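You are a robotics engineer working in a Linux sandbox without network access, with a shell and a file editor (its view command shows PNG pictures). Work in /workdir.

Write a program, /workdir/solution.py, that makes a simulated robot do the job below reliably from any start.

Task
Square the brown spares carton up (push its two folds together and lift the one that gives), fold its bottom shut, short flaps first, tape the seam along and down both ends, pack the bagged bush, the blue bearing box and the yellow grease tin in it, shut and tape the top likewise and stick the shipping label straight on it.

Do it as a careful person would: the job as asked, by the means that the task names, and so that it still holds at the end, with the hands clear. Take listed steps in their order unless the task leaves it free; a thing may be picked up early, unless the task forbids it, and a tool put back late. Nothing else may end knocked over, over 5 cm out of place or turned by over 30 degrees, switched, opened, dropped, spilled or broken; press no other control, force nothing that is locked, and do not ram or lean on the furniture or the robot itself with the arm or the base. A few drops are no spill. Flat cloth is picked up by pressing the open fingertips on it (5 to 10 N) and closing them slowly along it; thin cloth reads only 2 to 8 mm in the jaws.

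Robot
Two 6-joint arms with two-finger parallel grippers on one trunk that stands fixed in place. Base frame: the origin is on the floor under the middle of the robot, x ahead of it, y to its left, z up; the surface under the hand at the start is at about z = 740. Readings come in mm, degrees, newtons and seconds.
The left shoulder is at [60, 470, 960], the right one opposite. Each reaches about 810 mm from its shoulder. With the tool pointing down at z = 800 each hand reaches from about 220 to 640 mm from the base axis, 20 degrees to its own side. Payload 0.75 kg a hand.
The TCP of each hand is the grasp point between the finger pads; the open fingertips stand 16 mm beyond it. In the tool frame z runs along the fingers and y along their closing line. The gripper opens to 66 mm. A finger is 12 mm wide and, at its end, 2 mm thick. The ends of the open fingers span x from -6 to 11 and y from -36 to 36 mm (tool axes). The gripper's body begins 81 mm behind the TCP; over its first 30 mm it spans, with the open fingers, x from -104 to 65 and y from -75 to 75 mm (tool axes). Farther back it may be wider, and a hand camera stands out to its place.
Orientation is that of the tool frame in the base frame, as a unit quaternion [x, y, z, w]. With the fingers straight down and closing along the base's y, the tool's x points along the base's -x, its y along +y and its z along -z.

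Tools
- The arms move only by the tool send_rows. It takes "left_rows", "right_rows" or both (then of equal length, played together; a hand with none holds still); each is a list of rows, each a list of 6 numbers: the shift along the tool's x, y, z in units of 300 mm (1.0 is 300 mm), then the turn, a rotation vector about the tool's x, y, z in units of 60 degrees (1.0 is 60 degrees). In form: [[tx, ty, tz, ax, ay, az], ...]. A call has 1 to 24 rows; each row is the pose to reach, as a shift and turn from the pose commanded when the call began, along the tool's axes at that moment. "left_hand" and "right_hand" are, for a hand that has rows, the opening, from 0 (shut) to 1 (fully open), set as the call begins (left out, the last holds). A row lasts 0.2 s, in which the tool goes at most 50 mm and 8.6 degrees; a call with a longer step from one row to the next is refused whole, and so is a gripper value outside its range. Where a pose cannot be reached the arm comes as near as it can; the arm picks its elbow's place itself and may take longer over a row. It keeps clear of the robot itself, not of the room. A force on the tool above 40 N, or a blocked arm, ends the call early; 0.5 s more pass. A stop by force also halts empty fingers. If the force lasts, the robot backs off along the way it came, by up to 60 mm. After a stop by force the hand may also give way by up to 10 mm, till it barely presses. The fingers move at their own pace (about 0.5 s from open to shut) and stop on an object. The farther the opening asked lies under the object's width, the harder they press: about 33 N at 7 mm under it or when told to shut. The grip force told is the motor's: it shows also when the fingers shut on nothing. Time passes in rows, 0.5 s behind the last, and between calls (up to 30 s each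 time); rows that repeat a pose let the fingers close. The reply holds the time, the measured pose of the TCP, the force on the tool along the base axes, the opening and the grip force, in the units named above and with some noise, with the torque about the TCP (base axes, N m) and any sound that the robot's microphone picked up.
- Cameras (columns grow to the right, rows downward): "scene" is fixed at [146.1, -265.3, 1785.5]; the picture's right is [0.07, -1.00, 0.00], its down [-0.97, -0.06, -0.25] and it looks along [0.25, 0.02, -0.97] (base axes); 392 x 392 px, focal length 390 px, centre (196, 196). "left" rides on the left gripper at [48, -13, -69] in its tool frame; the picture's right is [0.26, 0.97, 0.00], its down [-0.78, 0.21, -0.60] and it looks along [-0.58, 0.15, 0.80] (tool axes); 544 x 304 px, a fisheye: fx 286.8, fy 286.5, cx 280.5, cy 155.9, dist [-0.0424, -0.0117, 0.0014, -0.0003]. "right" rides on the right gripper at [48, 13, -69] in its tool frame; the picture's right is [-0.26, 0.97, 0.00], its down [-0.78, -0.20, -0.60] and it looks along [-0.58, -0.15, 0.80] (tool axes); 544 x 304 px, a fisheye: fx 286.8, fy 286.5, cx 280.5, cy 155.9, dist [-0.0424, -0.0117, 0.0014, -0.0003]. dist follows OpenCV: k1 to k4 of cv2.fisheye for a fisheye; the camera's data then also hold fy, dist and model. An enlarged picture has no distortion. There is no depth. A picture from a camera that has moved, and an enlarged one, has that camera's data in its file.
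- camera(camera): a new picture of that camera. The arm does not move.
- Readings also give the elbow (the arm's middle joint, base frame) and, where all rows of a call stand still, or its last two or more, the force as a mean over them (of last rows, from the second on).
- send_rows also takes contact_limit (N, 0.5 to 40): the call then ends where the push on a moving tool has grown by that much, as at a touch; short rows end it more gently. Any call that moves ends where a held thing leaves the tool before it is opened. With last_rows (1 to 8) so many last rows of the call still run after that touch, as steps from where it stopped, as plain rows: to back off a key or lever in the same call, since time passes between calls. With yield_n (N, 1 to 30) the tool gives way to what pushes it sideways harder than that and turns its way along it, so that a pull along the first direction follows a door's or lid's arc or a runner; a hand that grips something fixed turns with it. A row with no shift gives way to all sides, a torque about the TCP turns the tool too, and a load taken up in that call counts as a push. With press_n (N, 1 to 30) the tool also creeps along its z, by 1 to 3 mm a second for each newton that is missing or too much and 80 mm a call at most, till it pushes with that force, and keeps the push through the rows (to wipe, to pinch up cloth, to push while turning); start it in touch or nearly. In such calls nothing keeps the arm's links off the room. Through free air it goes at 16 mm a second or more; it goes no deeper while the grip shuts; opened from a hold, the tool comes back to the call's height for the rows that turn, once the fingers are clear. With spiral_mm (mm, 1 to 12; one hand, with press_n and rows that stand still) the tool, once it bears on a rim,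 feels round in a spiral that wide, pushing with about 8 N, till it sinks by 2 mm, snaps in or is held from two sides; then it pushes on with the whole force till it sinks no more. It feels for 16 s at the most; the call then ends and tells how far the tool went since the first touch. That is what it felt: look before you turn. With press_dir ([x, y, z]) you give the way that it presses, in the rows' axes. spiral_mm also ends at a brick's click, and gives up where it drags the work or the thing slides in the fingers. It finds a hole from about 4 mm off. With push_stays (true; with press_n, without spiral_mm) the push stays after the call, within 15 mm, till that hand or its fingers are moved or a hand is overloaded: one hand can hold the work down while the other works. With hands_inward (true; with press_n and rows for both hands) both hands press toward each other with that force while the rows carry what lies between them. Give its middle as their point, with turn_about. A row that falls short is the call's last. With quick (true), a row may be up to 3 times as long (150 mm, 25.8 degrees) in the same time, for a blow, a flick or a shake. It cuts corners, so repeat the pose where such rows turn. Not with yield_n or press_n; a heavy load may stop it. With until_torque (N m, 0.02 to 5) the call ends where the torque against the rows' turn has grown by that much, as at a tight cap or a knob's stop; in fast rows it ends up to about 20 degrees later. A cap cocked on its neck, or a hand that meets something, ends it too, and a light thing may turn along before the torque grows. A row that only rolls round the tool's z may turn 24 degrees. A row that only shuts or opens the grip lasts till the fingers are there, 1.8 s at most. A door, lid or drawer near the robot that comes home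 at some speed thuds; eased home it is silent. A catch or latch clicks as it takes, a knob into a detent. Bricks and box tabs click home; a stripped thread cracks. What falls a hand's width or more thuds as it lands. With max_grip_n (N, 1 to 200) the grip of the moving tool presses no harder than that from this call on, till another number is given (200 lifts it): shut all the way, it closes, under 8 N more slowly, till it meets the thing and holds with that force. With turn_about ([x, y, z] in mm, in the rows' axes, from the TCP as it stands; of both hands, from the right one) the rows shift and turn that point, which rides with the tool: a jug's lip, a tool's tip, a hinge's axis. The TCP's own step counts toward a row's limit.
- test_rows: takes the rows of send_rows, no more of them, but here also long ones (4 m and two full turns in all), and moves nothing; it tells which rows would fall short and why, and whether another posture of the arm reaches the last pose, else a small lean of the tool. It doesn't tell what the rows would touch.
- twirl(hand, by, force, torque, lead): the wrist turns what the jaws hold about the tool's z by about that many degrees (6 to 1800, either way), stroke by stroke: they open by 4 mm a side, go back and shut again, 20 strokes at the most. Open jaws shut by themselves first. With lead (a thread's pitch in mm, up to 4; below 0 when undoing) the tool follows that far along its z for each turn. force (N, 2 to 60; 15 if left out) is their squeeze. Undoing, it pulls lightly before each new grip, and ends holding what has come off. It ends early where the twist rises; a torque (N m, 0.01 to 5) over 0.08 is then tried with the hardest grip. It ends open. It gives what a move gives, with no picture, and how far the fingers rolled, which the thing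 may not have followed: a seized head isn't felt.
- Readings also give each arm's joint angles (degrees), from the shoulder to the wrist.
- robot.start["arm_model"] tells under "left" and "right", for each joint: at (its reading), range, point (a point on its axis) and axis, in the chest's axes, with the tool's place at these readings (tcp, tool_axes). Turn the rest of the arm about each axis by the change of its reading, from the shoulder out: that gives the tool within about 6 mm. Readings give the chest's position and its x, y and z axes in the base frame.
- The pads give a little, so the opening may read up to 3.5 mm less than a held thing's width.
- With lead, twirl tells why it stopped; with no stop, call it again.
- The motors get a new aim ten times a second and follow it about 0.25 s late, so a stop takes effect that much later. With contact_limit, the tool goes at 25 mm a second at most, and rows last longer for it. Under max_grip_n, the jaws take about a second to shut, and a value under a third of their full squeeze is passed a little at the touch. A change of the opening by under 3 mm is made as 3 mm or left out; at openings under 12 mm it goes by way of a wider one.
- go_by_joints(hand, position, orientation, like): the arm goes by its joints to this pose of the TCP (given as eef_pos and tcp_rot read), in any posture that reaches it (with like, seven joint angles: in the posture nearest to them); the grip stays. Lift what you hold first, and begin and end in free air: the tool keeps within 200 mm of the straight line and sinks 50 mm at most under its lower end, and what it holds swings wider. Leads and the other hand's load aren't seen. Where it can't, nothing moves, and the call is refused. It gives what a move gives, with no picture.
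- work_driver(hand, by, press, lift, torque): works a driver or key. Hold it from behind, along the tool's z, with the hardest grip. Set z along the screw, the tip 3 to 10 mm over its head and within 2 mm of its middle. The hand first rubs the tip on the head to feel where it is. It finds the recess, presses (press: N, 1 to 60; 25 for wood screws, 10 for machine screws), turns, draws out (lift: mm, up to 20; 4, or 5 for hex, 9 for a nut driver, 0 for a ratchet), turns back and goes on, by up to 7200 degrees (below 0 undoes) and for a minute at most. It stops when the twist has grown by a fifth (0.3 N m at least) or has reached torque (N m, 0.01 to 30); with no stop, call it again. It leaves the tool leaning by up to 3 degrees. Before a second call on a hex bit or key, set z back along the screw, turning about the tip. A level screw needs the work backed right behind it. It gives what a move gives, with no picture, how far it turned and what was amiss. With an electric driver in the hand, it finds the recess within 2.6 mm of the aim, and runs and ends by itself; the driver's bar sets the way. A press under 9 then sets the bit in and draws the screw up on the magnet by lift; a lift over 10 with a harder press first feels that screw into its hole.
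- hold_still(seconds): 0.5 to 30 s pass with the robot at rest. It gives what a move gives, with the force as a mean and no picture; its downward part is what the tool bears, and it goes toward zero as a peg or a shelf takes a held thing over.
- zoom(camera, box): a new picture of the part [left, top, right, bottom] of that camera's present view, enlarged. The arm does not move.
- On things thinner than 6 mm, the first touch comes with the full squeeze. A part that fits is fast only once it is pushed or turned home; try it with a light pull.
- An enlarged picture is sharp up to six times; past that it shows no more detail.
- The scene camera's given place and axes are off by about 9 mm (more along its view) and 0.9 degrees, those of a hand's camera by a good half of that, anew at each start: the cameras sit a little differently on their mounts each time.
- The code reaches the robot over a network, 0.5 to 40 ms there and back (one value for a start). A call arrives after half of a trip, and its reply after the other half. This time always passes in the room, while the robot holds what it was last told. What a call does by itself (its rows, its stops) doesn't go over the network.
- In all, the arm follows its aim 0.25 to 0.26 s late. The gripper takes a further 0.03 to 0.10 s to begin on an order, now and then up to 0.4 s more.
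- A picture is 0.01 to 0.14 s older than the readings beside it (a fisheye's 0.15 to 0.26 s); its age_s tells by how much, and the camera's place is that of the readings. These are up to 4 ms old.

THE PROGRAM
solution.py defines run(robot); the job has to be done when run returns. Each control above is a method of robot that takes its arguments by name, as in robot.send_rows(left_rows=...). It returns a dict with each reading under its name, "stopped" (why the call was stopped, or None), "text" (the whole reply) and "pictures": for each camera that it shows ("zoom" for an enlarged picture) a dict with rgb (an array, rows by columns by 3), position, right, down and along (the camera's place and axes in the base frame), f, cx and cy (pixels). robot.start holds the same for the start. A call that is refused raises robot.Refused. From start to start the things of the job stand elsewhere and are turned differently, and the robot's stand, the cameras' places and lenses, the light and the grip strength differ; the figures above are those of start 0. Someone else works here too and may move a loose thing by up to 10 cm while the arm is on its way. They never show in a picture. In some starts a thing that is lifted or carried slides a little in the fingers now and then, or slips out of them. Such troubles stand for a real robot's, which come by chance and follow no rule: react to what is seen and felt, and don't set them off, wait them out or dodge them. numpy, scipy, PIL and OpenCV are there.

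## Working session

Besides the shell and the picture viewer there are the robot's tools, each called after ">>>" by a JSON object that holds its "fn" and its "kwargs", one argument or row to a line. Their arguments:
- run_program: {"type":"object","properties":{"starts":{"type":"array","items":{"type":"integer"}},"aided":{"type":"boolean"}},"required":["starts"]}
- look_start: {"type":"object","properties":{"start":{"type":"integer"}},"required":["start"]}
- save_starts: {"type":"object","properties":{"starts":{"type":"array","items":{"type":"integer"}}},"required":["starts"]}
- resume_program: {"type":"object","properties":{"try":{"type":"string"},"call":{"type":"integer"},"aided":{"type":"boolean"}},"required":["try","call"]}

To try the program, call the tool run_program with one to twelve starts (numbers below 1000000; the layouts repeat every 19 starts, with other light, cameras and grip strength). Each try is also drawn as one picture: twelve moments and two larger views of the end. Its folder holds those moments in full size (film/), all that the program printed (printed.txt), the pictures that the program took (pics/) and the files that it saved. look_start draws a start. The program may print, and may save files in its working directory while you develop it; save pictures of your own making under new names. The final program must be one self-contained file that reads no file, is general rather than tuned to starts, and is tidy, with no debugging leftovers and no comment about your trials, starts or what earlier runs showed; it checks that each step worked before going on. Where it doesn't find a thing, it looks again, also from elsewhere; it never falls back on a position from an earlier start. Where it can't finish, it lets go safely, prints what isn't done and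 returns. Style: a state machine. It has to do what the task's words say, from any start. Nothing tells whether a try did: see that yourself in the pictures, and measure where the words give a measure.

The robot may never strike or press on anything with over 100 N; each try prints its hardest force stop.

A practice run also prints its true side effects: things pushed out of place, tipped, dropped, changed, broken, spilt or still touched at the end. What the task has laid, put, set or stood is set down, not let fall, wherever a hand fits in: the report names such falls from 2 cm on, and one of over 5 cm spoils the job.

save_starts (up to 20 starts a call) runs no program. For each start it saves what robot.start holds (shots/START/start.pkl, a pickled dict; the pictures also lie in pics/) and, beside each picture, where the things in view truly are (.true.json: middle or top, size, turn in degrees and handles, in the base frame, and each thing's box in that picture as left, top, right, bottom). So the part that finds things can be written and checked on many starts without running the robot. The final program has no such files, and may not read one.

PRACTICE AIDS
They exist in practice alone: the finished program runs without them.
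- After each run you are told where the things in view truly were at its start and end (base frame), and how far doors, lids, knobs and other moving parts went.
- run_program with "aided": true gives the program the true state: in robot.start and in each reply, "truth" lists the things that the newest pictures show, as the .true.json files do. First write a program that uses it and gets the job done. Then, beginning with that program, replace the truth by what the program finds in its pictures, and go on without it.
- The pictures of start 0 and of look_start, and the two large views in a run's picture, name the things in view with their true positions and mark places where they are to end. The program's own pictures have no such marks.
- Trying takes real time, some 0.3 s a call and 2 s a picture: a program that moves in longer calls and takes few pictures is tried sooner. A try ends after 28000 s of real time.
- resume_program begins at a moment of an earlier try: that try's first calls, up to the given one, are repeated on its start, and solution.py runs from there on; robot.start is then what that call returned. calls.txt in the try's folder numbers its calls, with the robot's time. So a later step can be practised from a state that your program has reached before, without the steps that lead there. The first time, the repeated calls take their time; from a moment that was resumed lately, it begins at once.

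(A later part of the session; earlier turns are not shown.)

View /workdir/tmp/a.png

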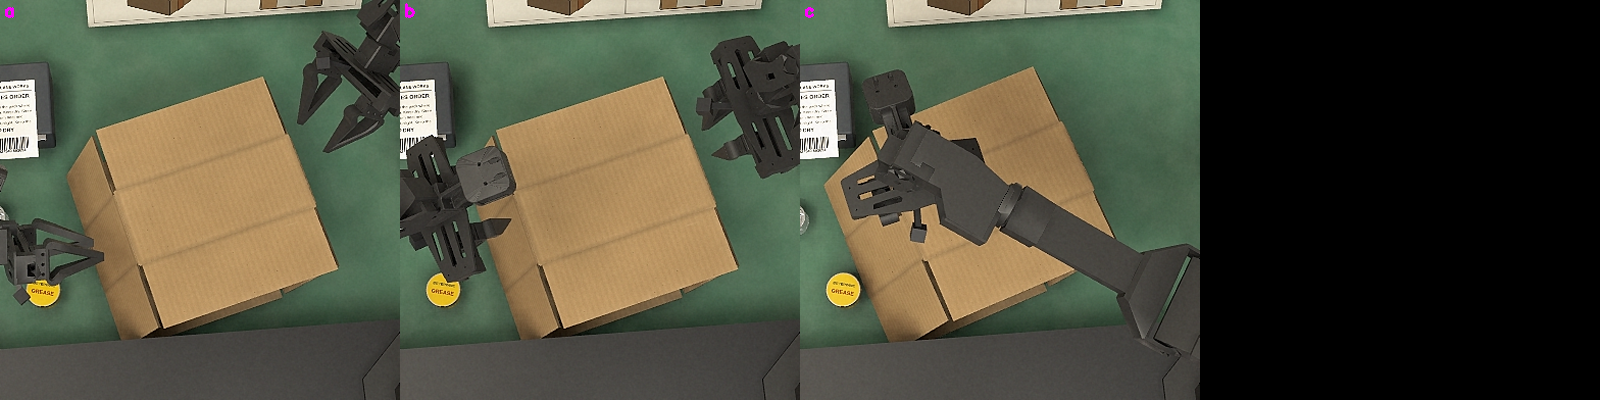

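```bash
cd /workdir && ls dev runs | head -100 && wc -l dev/p*.py dev/harness.py && cat dev/p1_geo.py dev/p2_arm.py
```

```text
dev:
base.py
cache.py
dry.py
e1.py
e10.py
e11.py
e12.py
e13.py
e2.py
e3.py
e4.py
e5.py
e6.py
e7.py
e8.py
e9.py
harness.py
lay.py
lib.py
mk.sh
mont.py
old
p1_geo.py
p2_arm.py
p3_see.py
p4_cal.py
p5_plan.py
p6_act.py
rep.sh
t1.py
t2.py
t3.py
t4.py
t5.py
t6.py
t7.py
vis.py

runs:
002_start0
003_start7
004_start7
005_start10
005_start13
005_start7
006_start13
007_start13
008_start13
008_start7
009_start10
009_start13
009_start15
009_start7
010_start15
011_start13
011_start15
011_start7
012_start13
012_start15
012_start7
013_start13
013_start7
014_start13
014_start7
015_start13
015_start7
016_start15
017_start13
017_start15
018_start13
019_start13
020_start15
021_start13
022_start13
023_start13
024_start13
025_start13
026_start13
027_start13
028_start13
029_start13
030_start13
031_start13
032_start13
   82 dev/p1_geo.py
  246 dev/p2_arm.py
  146 dev/p3_see.py
  145 dev/p4_cal.py
  102 dev/p5_plan.py
  172 dev/p6_act.py
   74 dev/harness.py
  967 total
import cv2
import numpy as np
from numpy.linalg import inv, norm
from scipy import ndimage
from scipy.optimize import least_squares
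from scipy.spatial.transform import Rotation

# ---------------------------------------------------------------- geometry (mm, degrees, 4x4 poses)

HANDS = ('left', 'right')
TABLE = 740.0


def V(*a):
    return np.array(a, float)


X, Y, Z = np.eye(3)


def unit(v):
    return np.asarray(v, float) / norm(v)


def sin(a):
    return np.sin(np.radians(a))


def cos(a):
    return np.cos(np.radians(a))


def wrap(a, period=360):
    return (a + period / 2) % period - period / 2


def bearing(v):
    return np.degrees(np.arctan2(v[1], v[0]))


def shift(x=0.0, y=0.0, z=0.0):
    T = np.eye(4)
    T[:3, 3] = x, y, z
    return T


def turn(x=0.0, y=0.0, z=0.0):
    T = np.eye(4)
    T[:3, :3] = cv2.Rodrigues(np.radians(V(x, y, z)))[0]
    return T


def small(v):
    return shift(*v[:3]) @ turn(*v[3:6])


def rotvec(R):
    return np.degrees(Rotation.from_matrix(R[:3, :3]).as_rotvec())


def local(A, B):
    """Shift and turn from pose A to pose B along A's axes."""
    D = inv(A) @ B
    return np.r_[D[:3, 3], rotvec(D)]


def apply(T, points):
    return np.asarray(points, float) @ T[:3, :3].T + T[:3, 3]


def facing(point, z, y):
    """Pose at the point with this z axis and its y axis as near to y as can be."""
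    T = shift(*point)
    z = unit(z)
    x = unit(np.cross(y, z))
    T[:3, :3] = np.column_stack([x, np.cross(z, x), z])
    return T


DOWN = turn(y=180)
TIP = shift(z=-16)  # from the fingertips to the TCP


# ---------------------------------------------------------------- arms

SHOULDER = {'left': V(60, 470, 960), 'right': V(60, -470, 960)}
SIGN = {'left': -1, 'right': 1}
UPPER, ELBOW_OFFSET, FORE, WRIST = 305.9, 11.23, 300.0, 199.7
LIMITS = V([-175, 175], [-104, 70], [2, 178], [-175, 175], [-105, 126], [-175, 175])
FRICTION = V(0.08, 0.74, 0.42, 0.16, 0.2, 0.16)  # degrees by which a joint trails its command
STIFFNESS = V(84, 280, 230, 60, 96, 12)  # N m per radian


class Trouble(Exception):
    """A step did not work out."""


def links(hand, q):
    """Poses of the shoulder, the elbow, the forearm's end, the wrist and the TCP."""
    s = SIGN[hand]
    shoulder = shift(*SHOULDER[hand]) @ turn(z=s * q[0])
    elbow = shoulder @ turn(y=q[1] + ELBOW_OFFSET) @ shift(z=UPPER) @ turn(y=q[2] - ELBOW_OFFSET)
    fore = elbow @ shift(z=FORE) @ turn(z=s * q[3])
    wrist = fore @ turn(y=q[4])
    return shoulder, elbow, fore, wrist, wrist @ turn(z=s * q[5]) @ shift(z=WRIST)


def forward(hand, q):
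    return links(hand, q)[-1]


def inverse(hand, T):
    """Both elbow-up joint solutions for a TCP pose; none where it is out of reach."""
    s = SIGN[hand]
    w = T[:3, 3] - T[:3, 2] * WRIST - SHOULDER[hand]
    d = norm(w)
    if not 30 < d < UPPER + FORE - 0.5:
        return []
    azimuth, polar = bearing(w), bearing([w[2], norm(w[:2])])
    q2 = polar - np.degrees(np.arccos((UPPER ** 2 + d * d - FORE ** 2) / (2 * UPPER * d))) - ELBOW_OFFSET
    pitch = polar + np.degrees(np.arccos((FORE ** 2 + d * d - UPPER ** 2) / (2 * FORE * d)))
    M = (turn(z=azimuth) @ turn(y=pitch)).T @ T
    q4, q5, q6 = bearing(M[:2, 2]), np.degrees(np.arccos(np.clip(M[2, 2], -1, 1))), bearing([-M[2, 0], M[2, 1]])
    return [V(s * azimuth, q2, pitch - q2, wrap(s * q4 + flip), bend, wrap(s * q6 + flip))
            for flip, bend in ((0, q5), (180, -q5))]


def margin(q):
    return np.minimum(q - LIMITS[:, 0], LIMITS[:, 1] - q).min()


def jacobian(hand, q):
    """TCP motion (m, rad; base axes) for each joint's motion (rad)."""
    shoulder, elbow, fore, wrist, tool = links(hand, q)
    s = SIGN[hand]
    axes = np.array([s * Z, shoulder[:3, 1], elbow[:3, 1], s * fore[:3, 2], fore[:3, 1], s * tool[:3, 2]])
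    pivots = np.array([T[:3, 3] for T in (shoulder, shoulder, elbow, fore, fore, fore)])
    return np.hstack([np.cross(axes, tool[:3, 3] - pivots) / 1000, axes]).T


def sag(q):
    """Degrees by which the joints sink under the arm's own weight."""
    upper, fore, tool = sin(q[1] + ELBOW_OFFSET), sin(q[1] + q[2]), forward('right', np.r_[0, q[1:]])[0, 2]
    return V(0, 1.1 * upper + 0.42 * fore + 0.4 * tool, 0.38 * fore + 0.35 * tool, 0, 0, 0)


class Arm:
    """One arm: its calibration, where it is, where it should be and what it was told."""

    def __init__(self, hand):
        self.hand = hand
        self.offset = np.zeros(6)  # true minus read joint angles
        self.base = np.zeros(3)  # true minus given place of the shoulder
        self.mount = np.zeros(6)  # true against given place of the camera
        self.read = self.goal = self.sent = None
        self.way = np.zeros(6)  # side of the friction on which each joint lies
        self.trim = np.zeros(6)
        self.push = np.zeros(6)  # force and torque that the tool should exert

    @property
    def pose(self):
        return shift(*self.base) @ forward(self.hand, self.read + self.offset)

    @property
    def aim(self):
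        return shift(*self.base) @ forward(self.hand, self.goal + self.offset)

    def solve(self, T, near=None, room=1.5):
        found = [q - self.offset for q in inverse(self.hand, shift(*-self.base) @ T)]
        if near is not None:
            found.sort(key=lambda q: np.abs(q - near).sum())
        return found[0] if found and margin(found[0]) > room else None

    def command(self, q, push):
        """The joint command that brings the soft arm to q while it exerts this push."""
        self.way = np.clip(self.way + 2 * (q - self.goal), -1, 1)
        self.goal, self.push = q, push
        bend = np.degrees(jacobian(self.hand, q).T @ push / STIFFNESS)
        sent = q - sag(q) + self.way * FRICTION + self.trim + bend
        return np.clip(sent, LIMITS[:, 0] + 0.3, LIMITS[:, 1] - 0.3)

    def rest(self):
        """After a stop the robot takes the measured pose as its command."""
        self.goal, self.sent = self.read.copy(), self.read.copy()
        self.way, self.trim, self.push = np.zeros((3, 6))


class Rig:
    """The robot, moved and read in calibrated poses."""

    def __init__(self, robot):
        self.robot = robot
        self.reading = {}
        self.arm = {hand: Arm(hand) for hand in HANDS}
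        self.scene_mount = np.zeros(6)
        self.scene_given = dict(robot.start['pictures']['scene'], rgb=None)
        self.note(robot.start)
        for arm in self.arm.values():
            arm.rest()

    def note(self, reply):
        self.reading.update({k: v for k, v in reply.items() if k.startswith(HANDS)})
        for hand, arm in self.arm.items():
            arm.read = np.delete(V(*self.reading[hand + '_joint angles']), 2)
        return reply

    def pose(self, hand):
        return self.arm[hand].pose

    def aim(self, hand):
        return self.arm[hand].aim

    def force(self, hand):
        return V(*self.reading[hand + '_force'])

    def width(self, hand):
        return self.reading[hand + '_grip_width']

    def move(self, ways, step=40, swing=7, **options):
        """Go straight through each hand's poses; returns why the robot stopped, or None."""
        ways = {hand: list(np.reshape(way, (-1, 4, 4))) for hand, way in ways.items()}
        count = max(map(len, ways.values()))
        ways = {hand: [self.aim(hand)] + way + way[-1:] * (count - len(way)) for hand, way in ways.items()}
        paths = {hand: [self.arm[hand].goal] for hand in ways}
        for i in range(count):
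            legs = {hand: local(way[i], way[i + 1]) for hand, way in ways.items()}
            rows = int(max(max(norm(leg[:3]) / step, norm(leg[3:]) / swing) for leg in legs.values())) + 1
            for hand, leg in legs.items():
                for j in range(1, rows + 1):
                    T = ways[hand][i] @ small(leg * j / rows)
                    q = self.arm[hand].solve(T, paths[hand][-1])
                    if q is None:
                        raise Trouble(f'the {hand} hand cannot reach {T[:3, 3].round()}')
                    paths[hand].append(q)
        return self.play({hand: path[1:] for hand, path in paths.items()}, **options)

    def play(self, paths, push=None, grip=None, **options):
        """Play joint paths; the pushes change evenly on the way, the grips at its start."""
        count = len(next(iter(paths.values())))
        joints = {}
        for hand, path in paths.items():
            arm = self.arm[hand]
            end = np.r_[push[hand], 0, 0, 0][:6] if hand in (push or {}) else arm.push
            pushes = np.linspace(arm.push, end, count + 1)[1:]
            joints[hand] = [arm.sent] + [arm.command(q, w) for q, w in zip(path, pushes)]
        rows = []
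        for i in range(count):
            legs = [local(forward(hand, q[i]), forward(hand, q[i + 1])) for hand, q in joints.items()]
            parts = int(max(max(norm(leg[:3]) / 47, norm(leg[3:]) / 8.2) for leg in legs)) + 1
            rows += [{hand: q[i] + (q[i + 1] - q[i]) * (j + 1) / parts for hand, q in joints.items()}
                     for j in range(parts)]
        options.update({hand + '_hand': float(np.clip(mm / 66, 0, 1)) for hand, mm in (grip or {}).items()})
        for first in range(0, len(rows), 24):
            part = rows[first:first + 24]
            for hand in paths:
                start = forward(hand, self.arm[hand].sent)
                options[hand + '_rows'] = [(local(start, forward(hand, row[hand])) / np.repeat([300, 60], 3)).tolist()
                                           for row in part]
                self.arm[hand].sent = part[-1][hand]
            stopped = self.note(self.robot.send_rows(**options))['stopped']
            if stopped:
                for hand in paths:
                    self.arm[hand].rest()
                return stopped
        return None

    def stay(self, hands, rows=3, **options):
        return self.play({hand: [self.arm[hand].goal] * rows for hand in hands}, **options)

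    def settle(self, hands, within=1.5, tries=2):
        """Take up what the soft joints still lack."""
        for _ in range(tries):
            late = [hand for hand in hands if norm(local(self.pose(hand), self.aim(hand))[:3]) > within]
            if not late:
                break
            for arm in (self.arm[hand] for hand in late):
                lack = arm.goal - arm.read
                arm.way = np.where(np.abs(lack) > 0.15, np.sign(lack), arm.way)
                arm.trim = np.clip(arm.trim + 0.8 * lack, -3, 3)
            self.stay(late, 2)

    def grip(self, openings, rows=4, **options):
        return self.stay(openings, rows, grip=openings, **options)

    def jump(self, hand, T, near=None):
        """Go by the joints through free air."""
        arm = self.arm[hand]
        q = arm.solve(T, near)
        if q is None:
            raise Trouble(f'the {hand} hand cannot reach {T[:3, 3].round()}')
        arm.trim = np.zeros(6)
        sent = arm.command(q, np.zeros(6))
        told = forward(hand, sent)
        try:
            reply = self.robot.go_by_joints(hand=hand, position=told[:3, 3].tolist(),
                                            orientation=Rotation.from_matrix(told[:3, :3]).as_quat().tolist(),
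                                            like=np.insert(sent, 2, 0).tolist())
        except self.robot.Refused as refusal:
            arm.goal = arm.read.copy()
            raise Trouble(f'the {hand} arm has no free way: {refusal}')
        arm.sent = sent
        if self.note(reply)['stopped']:
            arm.rest()
            raise Trouble(f'the {hand} arm was stopped: {reply["stopped"]}')

    def picture(self, camera, data):
        view = View(data)
        if camera == 'scene':
            seat = View(self.scene_given).pose
            view.pose = seat @ small(self.scene_mount) @ inv(seat) @ view.pose
        else:
            arm = self.arm[camera]
            view.on_tool = inv(forward(camera, arm.read)) @ view.pose
            view.joints = arm.read
            view.pose = arm.pose @ remount(view.on_tool, arm.mount)
        return view

    def see(self, camera):
        return self.picture(camera, self.note(self.robot.camera(camera=camera))['pictures'][camera])

    def look(self, point, size):
        """An enlarged scene picture of about this many mm round a point."""
        whole = self.picture('scene', self.scene_given)
        half = min(size / 2 * whole.f[0] / norm(point - whole.pose[:3, 3]), whole.centre.min() - 1)
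        u = np.clip(whole.project(point), half, 2 * whole.centre - half)
        reply = self.robot.zoom(camera='scene', box=np.r_[u - half, u + half].tolist())
        return self.picture('scene', reply['pictures']['zoom'])
```

```bash
cd /workdir && cat dev/p5_plan.py dev/p6_act.py
```

```text
# ---------------------------------------------------------------- keeping clear of things

HULL = V([0, 55, -95, 22], [0, -55, -95, 22], [0, 20, -100, 25], [0, -20, -100, 25], [0, 0, -140, 36], [0, 0, -195, 38],
         [-78, 0, -132, 28], [-45, 0, -135, 25], [48, 0, -75, 18])  # the hand as balls: x, y, z, radius


def block(pose, *size):
    """An obstacle: a box about this pose."""
    return inv(pose), V(*size) / 2


FIXED = [block(shift(400, 0, TABLE - 500), 3000, 3000, 1000), block(shift(-72, 0, 800), 500, 1300, 64)]


def gaps(balls, blocks):
    """Distance from the nearest of the balls to each block."""
    out = []
    for frame, half in blocks:
        p = np.abs(apply(frame, balls[:, :3])) - half
        out.append((norm(np.maximum(p, 0), axis=1) + np.minimum(p.max(1), 0) - balls[:, 3]).min())
    return np.array(out)


def hull(arm, q, opening=66, tips=False):
    """Balls that fill the forearm and the hand at these joint readings."""
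    _, elbow, fore, _, tool = links(arm.hand, q + arm.offset)
    fingers = [(2, side * (opening / 2 + radius * 0.6), z, radius) for side in (1, -1)
               for z, radius in ((8, 6), (-10, 9), (-32, 14), (-58, 19))[2 - 2 * tips:]]
    balls = np.vstack([HULL, fingers])
    balls[:, :3] = apply(tool, balls[:, :3])
    return np.vstack([balls, np.c_[np.linspace(elbow[:3, 3], fore[:3, 3], 6), np.full(6, 38)]]) + np.r_[arm.base, 0]


def dense(way, step=35, swing=10):
    out = [way[0]]
    for A, B in zip(way, way[1:]):
        leg = local(A, B)
        count = int(max(norm(leg[:3]) / step, norm(leg[3:]) / swing)) + 1
        out += [A @ small(leg * j / count) for j in range(1, count + 1)]
    return out


def rate(arm, way, blocks, opening=66, start=None):
    """How awkward the way is in the arm's best posture for it, and the joints at its start."""
    way, best = dense(way), (np.inf, None)
    for first in [q - arm.offset for q in inverse(arm.hand, shift(*-arm.base) @ way[0])] if start is None else [start]:
        path = [first]
        for T in way:
            path.append(arm.solve(T, path[-1], 4))
            if path[-1] is None:
                break
        else:
            path = np.array(path[1:])
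            room = gaps(np.vstack([hull(arm, q, opening) for q in path]), FIXED + blocks).min()
            jolt = np.abs(np.diff(path, axis=0)).max(initial=0)
            cost = (2 * jolt + 2 * max(0, 25 - np.abs(path[:, 4]).min()) + max(0, 20 - min(map(margin, path)))
                    + 2 * max(0, 32 - path[:, 2].min()) + 0.05 * np.abs(path[:, 3:]).mean(0).sum() + 4 * max(0, 20 - room))
            if room > 0 and jolt < 45 and cost < best[0]:
                best = cost, path[0]
    return best


def choose(arm, make, options, blocks=(), opening=66):
    """The option whose way make(*option) is least awkward; its cost; the joints at the way's start."""
    (cost, q), option = min(((rate(arm, make(*option), list(blocks), opening), option) for option in options),
                            key=lambda entry: entry[0][0])
    if q is None:
        raise Trouble(f'the {arm.hand} arm finds no clear way to do it')
    say('CHOSE', arm.hand, V(*option), round(cost), q.round())  # DEV
    return option, cost, q


def travel(rig, hand, T, q, blocks):
    """Go through free air to the pose T with the joints q, by way of higher places where needed."""
    arm = rig.arm[hand]
    other = hull(rig.arm[HANDS[hand == 'left']], rig.arm[HANDS[hand == 'left']].read, tips=True)
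    blocks = FIXED + list(blocks)

    def room(a, b):
        balls = np.vstack([hull(arm, a + (b - a) * t, rig.width(hand), True)
                           for t in np.linspace(0, 1, int(np.abs(b - a).max() / 8) + 3)[1:-1]])
        apart = norm(balls[:, None, :3] - other[:, :3], axis=2) - balls[:, None, 3] - other[:, 3]
        return min(gaps(balls, blocks).min(), apart.min())

    def raised(p, by):
        return V(p[0], max(p[1] - by, -60), *p[2:])

    here, park = arm.goal, arm.solve(PARK[hand], V(0, 0, 90, 0, 90, 0))
    routes = [[q]] + [[raised(p, by), q] for by in (15, 30) for p in (here, q)]
    routes += [[raised(here, by), raised(q, by), q] for by in (15, 30, 45)] + [[park, q], [raised(here, 30), park, raised(q, 30), q]]
    best = None
    for route in routes:
        least = min(room(a, b) for a, b in zip([here] + route, route))
        if best is None or least > best[0] + 3:
            best = least, route
        if least > 20:
            break
    if best[0] < 0:
        raise Trouble(f'the {hand} arm finds no clear way there')
    for p in best[1]:
        rig.jump(hand, shift(*arm.base) @ forward(hand, p + arm.offset), p)

# ---------------------------------------------------------------- handling the carton
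# A stance is a pose on the table under the carton's middle: x across the seam, y along it to the left.

SIDE = {'left': 1, 'right': -1}
END = LENGTH / 2 + CARD  # from the middle to an end wall's outer face
NO_PUSH = np.zeros(3)


def tips_at(point, along, closing):
    """The pose whose fingertips have their middle at the point."""
    return facing(point, along, closing) @ shift(-3, 0, -16)


def on_end(hand, spot, roll, lean, flip):
    """Both fingertips on an end wall at spot (x, z); the hand leans to the side that is roll from z towards x."""
    s = SIDE[hand]
    return tips_at(V(spot[0], s * (END + 5 * abs(sin(lean))), spot[1]),
                   -s * Y * cos(lean) - V(sin(roll), 0, cos(roll)) * sin(lean), flip * s * V(cos(roll), 0, -sin(roll)))


def carton_block(stance, height, depth=WIDTH + 2 * CARD):
    return block(stance @ shift(z=height / 2), depth, 2 * END, height)


def turn_carton(rig, start, end, extents, angle, blocks):
    """Squeeze the carton by its end walls, turn it about its length and set it down.

    start and end are level poses at its body's middle; extents are its least and greatest x and z from there."""
    corners = V(*[(x, 0, z) for x in extents[:2] for z in extents[2:]])
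    shares = np.linspace(0, 1, int(abs(angle) / 15) + 1)
    swing = local(start, end)[5]
    frames = []
    for t in shares:
        T = turn(z=bearing(start[:2, 0]) + swing * t) @ turn(y=angle * t)
        T[:2, 3] = start[:2, 3] * (1 - t) + end[:2, 3] * t
        T[2, 3] = TABLE + 20 + 10 * sin(180 * t) - apply(T, corners)[:, 2].min()
        frames.append(T)
    frames = [start] + frames + [end @ turn(y=angle)]
    shares = np.r_[0, shares, 1]
    ways, joints = {}, {}
    for hand in HANDS:
        def make(roll, first, last, flip):
            way = [T @ on_end(hand, (0, 0), roll, first + (last - first) * t, flip) for T, t in zip(frames, shares)]
            before, after = (shift(*frames[i][:3, 1] * SIDE[hand] * 25) @ way[i] for i in (0, -1))
            return [shift(z=70) @ before, before] + way + [after, shift(z=70) @ after]

        if abs(angle) > 135:
            options = [(roll, first, -last, flip) for roll in (0, -15, 15) for first in (20, 35) for last in (30, 45) for flip in (1, -1)]
        else:
            options = [(roll * np.sign(angle), lean, lean, flip) for roll in (-30, -45, -60) for lean in (25, 35, 45) for flip in (1, -1)]
        option, _, joints[hand] = choose(rig.arm[hand], make, options, blocks, 60)
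        ways[hand] = make(*option)
    carton = block(start @ shift((extents[0] + extents[1]) / 2, 0, (extents[2] + extents[3]) / 2),
                   extents[1] - extents[0], 2 * END, extents[3] - extents[2])
    for hand in HANDS:
        travel(rig, hand, ways[hand][0], joints[hand], blocks + [carton])

    def squeeze(T, force):
        return {hand: -SIDE[hand] * force * T[:3, 1] for hand in HANDS}

    rig.move({hand: ways[hand][1] for hand in HANDS}, grip=dict.fromkeys(HANDS, 60))
    rig.move({hand: ways[hand][2] for hand in HANDS}, step=8)
    rig.stay(HANDS, 4, push=squeeze(start, 9))
    show(rig, 'squeeze')  # DEV
    rig.move({hand: ways[hand][3:-3] for hand in HANDS}, step=20, swing=5.5, push=squeeze(end, 9))
    show(rig, 'turned')  # DEV
    rig.move({hand: shift(z=-2) @ ways[hand][-3] for hand in HANDS}, step=6)
    rig.stay(HANDS, 2, push=squeeze(end, 0))
    rig.move({hand: ways[hand][-2:] for hand in HANDS}, step=20)


def short_flap(hand, hinge, fold, radius):
    """A point on a short flap's outer face, and the way into that face."""
    s = SIDE[hand]
    normal = V(0, s * cos(fold), sin(fold))
    return V(0, s * (LENGTH / 2 - radius * sin(fold)), hinge + radius * cos(fold)) + CARD * normal, -normal


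def fold_short_flaps(rig, stance, hinge, blocks):
    """Lay both short flaps over at once, so that their pushes cancel."""
    folds, ways = (-15, 10, 30, 50, 70, 90), {}
    for hand in HANDS:
        def make(lean, flip):
            s, way = SIDE[hand], []
            for fold in folds:
                point = short_flap(hand, hinge, fold, 70 - fold / 20)[0] + Y * s * 5 * cos(fold) + Z * 5 * sin(lean) * sin(fold)
                way.append(stance @ tips_at(point, V(0, -s * sin(lean), -cos(lean)), flip * s * X))
            return [shift(z=50) @ way[0]] + way + way[-2:1:-1] + [shift(*stance[:3, 1] * s * 30 + Z * 70) @ way[2]]

        option, _, q = choose(rig.arm[hand], make, [(lean, 1) for lean in (30, 40)] + [(lean, -1) for lean in (15, 25, 35)], blocks, 30)
        ways[hand] = make(*option)
        travel(rig, hand, ways[hand][0], q, blocks + [carton_block(stance, hinge + 90)])

    def push(fold, force):
        return {hand: force * stance[:3, :3] @ short_flap(hand, hinge, fold, 0)[1] for hand in HANDS}

    rig.move({hand: ways[hand][1] for hand in HANDS}, grip=dict.fromkeys(HANDS, 30))
    rig.move({hand: ways[hand][2] for hand in HANDS}, step=12, push=push(10, 3))
    rig.move({hand: ways[hand][3:7] for hand in HANDS}, step=13, push=push(90, 4.5))
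    show(rig, 'shorts')  # DEV
    rig.move({hand: ways[hand][7:] for hand in HANDS}, step=30, push=push(0, 0))


def crease_short_flap(rig, stance, hinge, side, blocks):
    """Pinch a short flap against its wall with the right hand, so that it springs back only to level."""
    s = SIDE[side]

    def pose(inner, opening, flip):
        return stance @ tips_at(V(0, inner[1] + s * (opening / 2 + 1), inner[2]), -Z, flip * Y)

    def make(flip):
        points = [short_flap(side, hinge, fold, 54)[0] for fold in (35, 50, 70, 90)]
        way = [pose(point + Z * (35 if i == 0 else 0), 66, flip) for i, point in enumerate(points)]
        way += [pose(V(0, s * (END + gap - opening - 1), hinge - depth), opening, flip)
                for opening, gap, depth in ((66, 4, 15), (48, 3, 26), (30, 1, 28), (11, 0, 28))]
        return way + [way[-2], shift(z=140) @ way[-2]]

    option, _, q = choose(rig.arm['right'], make, [(1,), (-1,)], blocks)
    way = make(*option)
    travel(rig, 'right', way[0], q, blocks + [carton_block(stance, hinge + 40)] + upright_flaps(stance, hinge + 4))
    rig.grip({'right': 66}, 2)
    rig.move({'right': way[1:5]}, step=10, push={'right': -5 * Z})
    show(rig, 'down', ['right'])  # DEV
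    for T, opening, force in zip(way[5:8], (48, 30, 0), (5, 2, 0)):
        rig.move({'right': T}, step=6, grip={'right': opening}, push={'right': -force * Z})
        show(rig, 'pinch', ['right'])  # DEV
    rig.move({'right': way[8:]}, step=20, grip={'right': 40})


def upright_flaps(stance, hinge):
    return [block(stance @ shift(side * (WIDTH + CARD) / 2, 0, hinge + FLAP / 2), CARD, LENGTH - 6, FLAP) for side in (1, -1)]


def long_flap(side, hinge, fold, radius):
    """A point on a long flap's outer face, and the way into that face."""
    normal = V(side * cos(fold), 0, sin(fold))
    return V(side * (WIDTH / 2 - radius * sin(fold)), 0, hinge + radius * cos(fold)) + CARD * normal, -normal


def fold_long_flaps(rig, stance, hinge, blocks):
    """Lay both long flaps over at once; the left hand ends holding both down."""
    sides, ways = {'left': -1, 'right': 1}, {}
    for hand in HANDS:
        def make(lean, flip):
            s, way = SIDE[hand], []
            for fold in (-15, 10, 30, 50, 70, 90):
                point = long_flap(sides[hand], hinge, fold, 71 - fold / 20)[0] + V(sides[hand] * 6 * cos(fold), 0, 3 * sin(fold))
                way.append(stance @ tips_at(point, V(0, -s * sin(lean), -cos(lean)), flip * s * X))
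            return [shift(*stance[:3, 1] * s * 30 + Z * 60) @ way[0]] + way

        option, _, q = choose(rig.arm[hand], make, [(50, 1), (56, 1)], blocks, 0)
        ways[hand] = make(*option)
        travel(rig, hand, ways[hand][0], q, blocks + [carton_block(stance, hinge + FLAP)])

    def push(fold, force):
        return {hand: force * stance[:3, :3] @ long_flap(sides[hand], hinge, fold, 0)[1] for hand in HANDS}

    rig.move({hand: ways[hand][1] for hand in HANDS}, grip=dict.fromkeys(HANDS, 0))
    rig.move({hand: ways[hand][2] for hand in HANDS}, step=12, push=push(10, 5))
    rig.move({hand: ways[hand][3:5] for hand in HANDS}, step=12, push=push(50, 7))
    rig.move({hand: ways[hand][5:] for hand in HANDS}, step=12, push=push(90, 8))
    show(rig, 'longs')  # DEV

    def hold(x, y, above):
        return stance @ tips_at(V(x, y, hinge + CARD + above), V(0, -sin(35), -cos(35)), X)

    rig.move({'left': ways['left'][5:2:-1] + [hold(-50, 40, 95), hold(-14, 80, 80)]}, step=25, push={'left': NO_PUSH})
    rig.move({'left': [hold(-14, 80, 80)] * 2 + [hold(-14, 80, 30), hold(0, 80, 3)]}, step=12, grip={'left': 66})
    rig.stay(['left'], 3, push={'left': -10 * Z})
    rig.move({'right': shift(*-80 * stance[:3, 1] + 100 * Z) @ rig.aim('right')}, push={'right': NO_PUSH})
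    show(rig, 'hold')  # DEV
```

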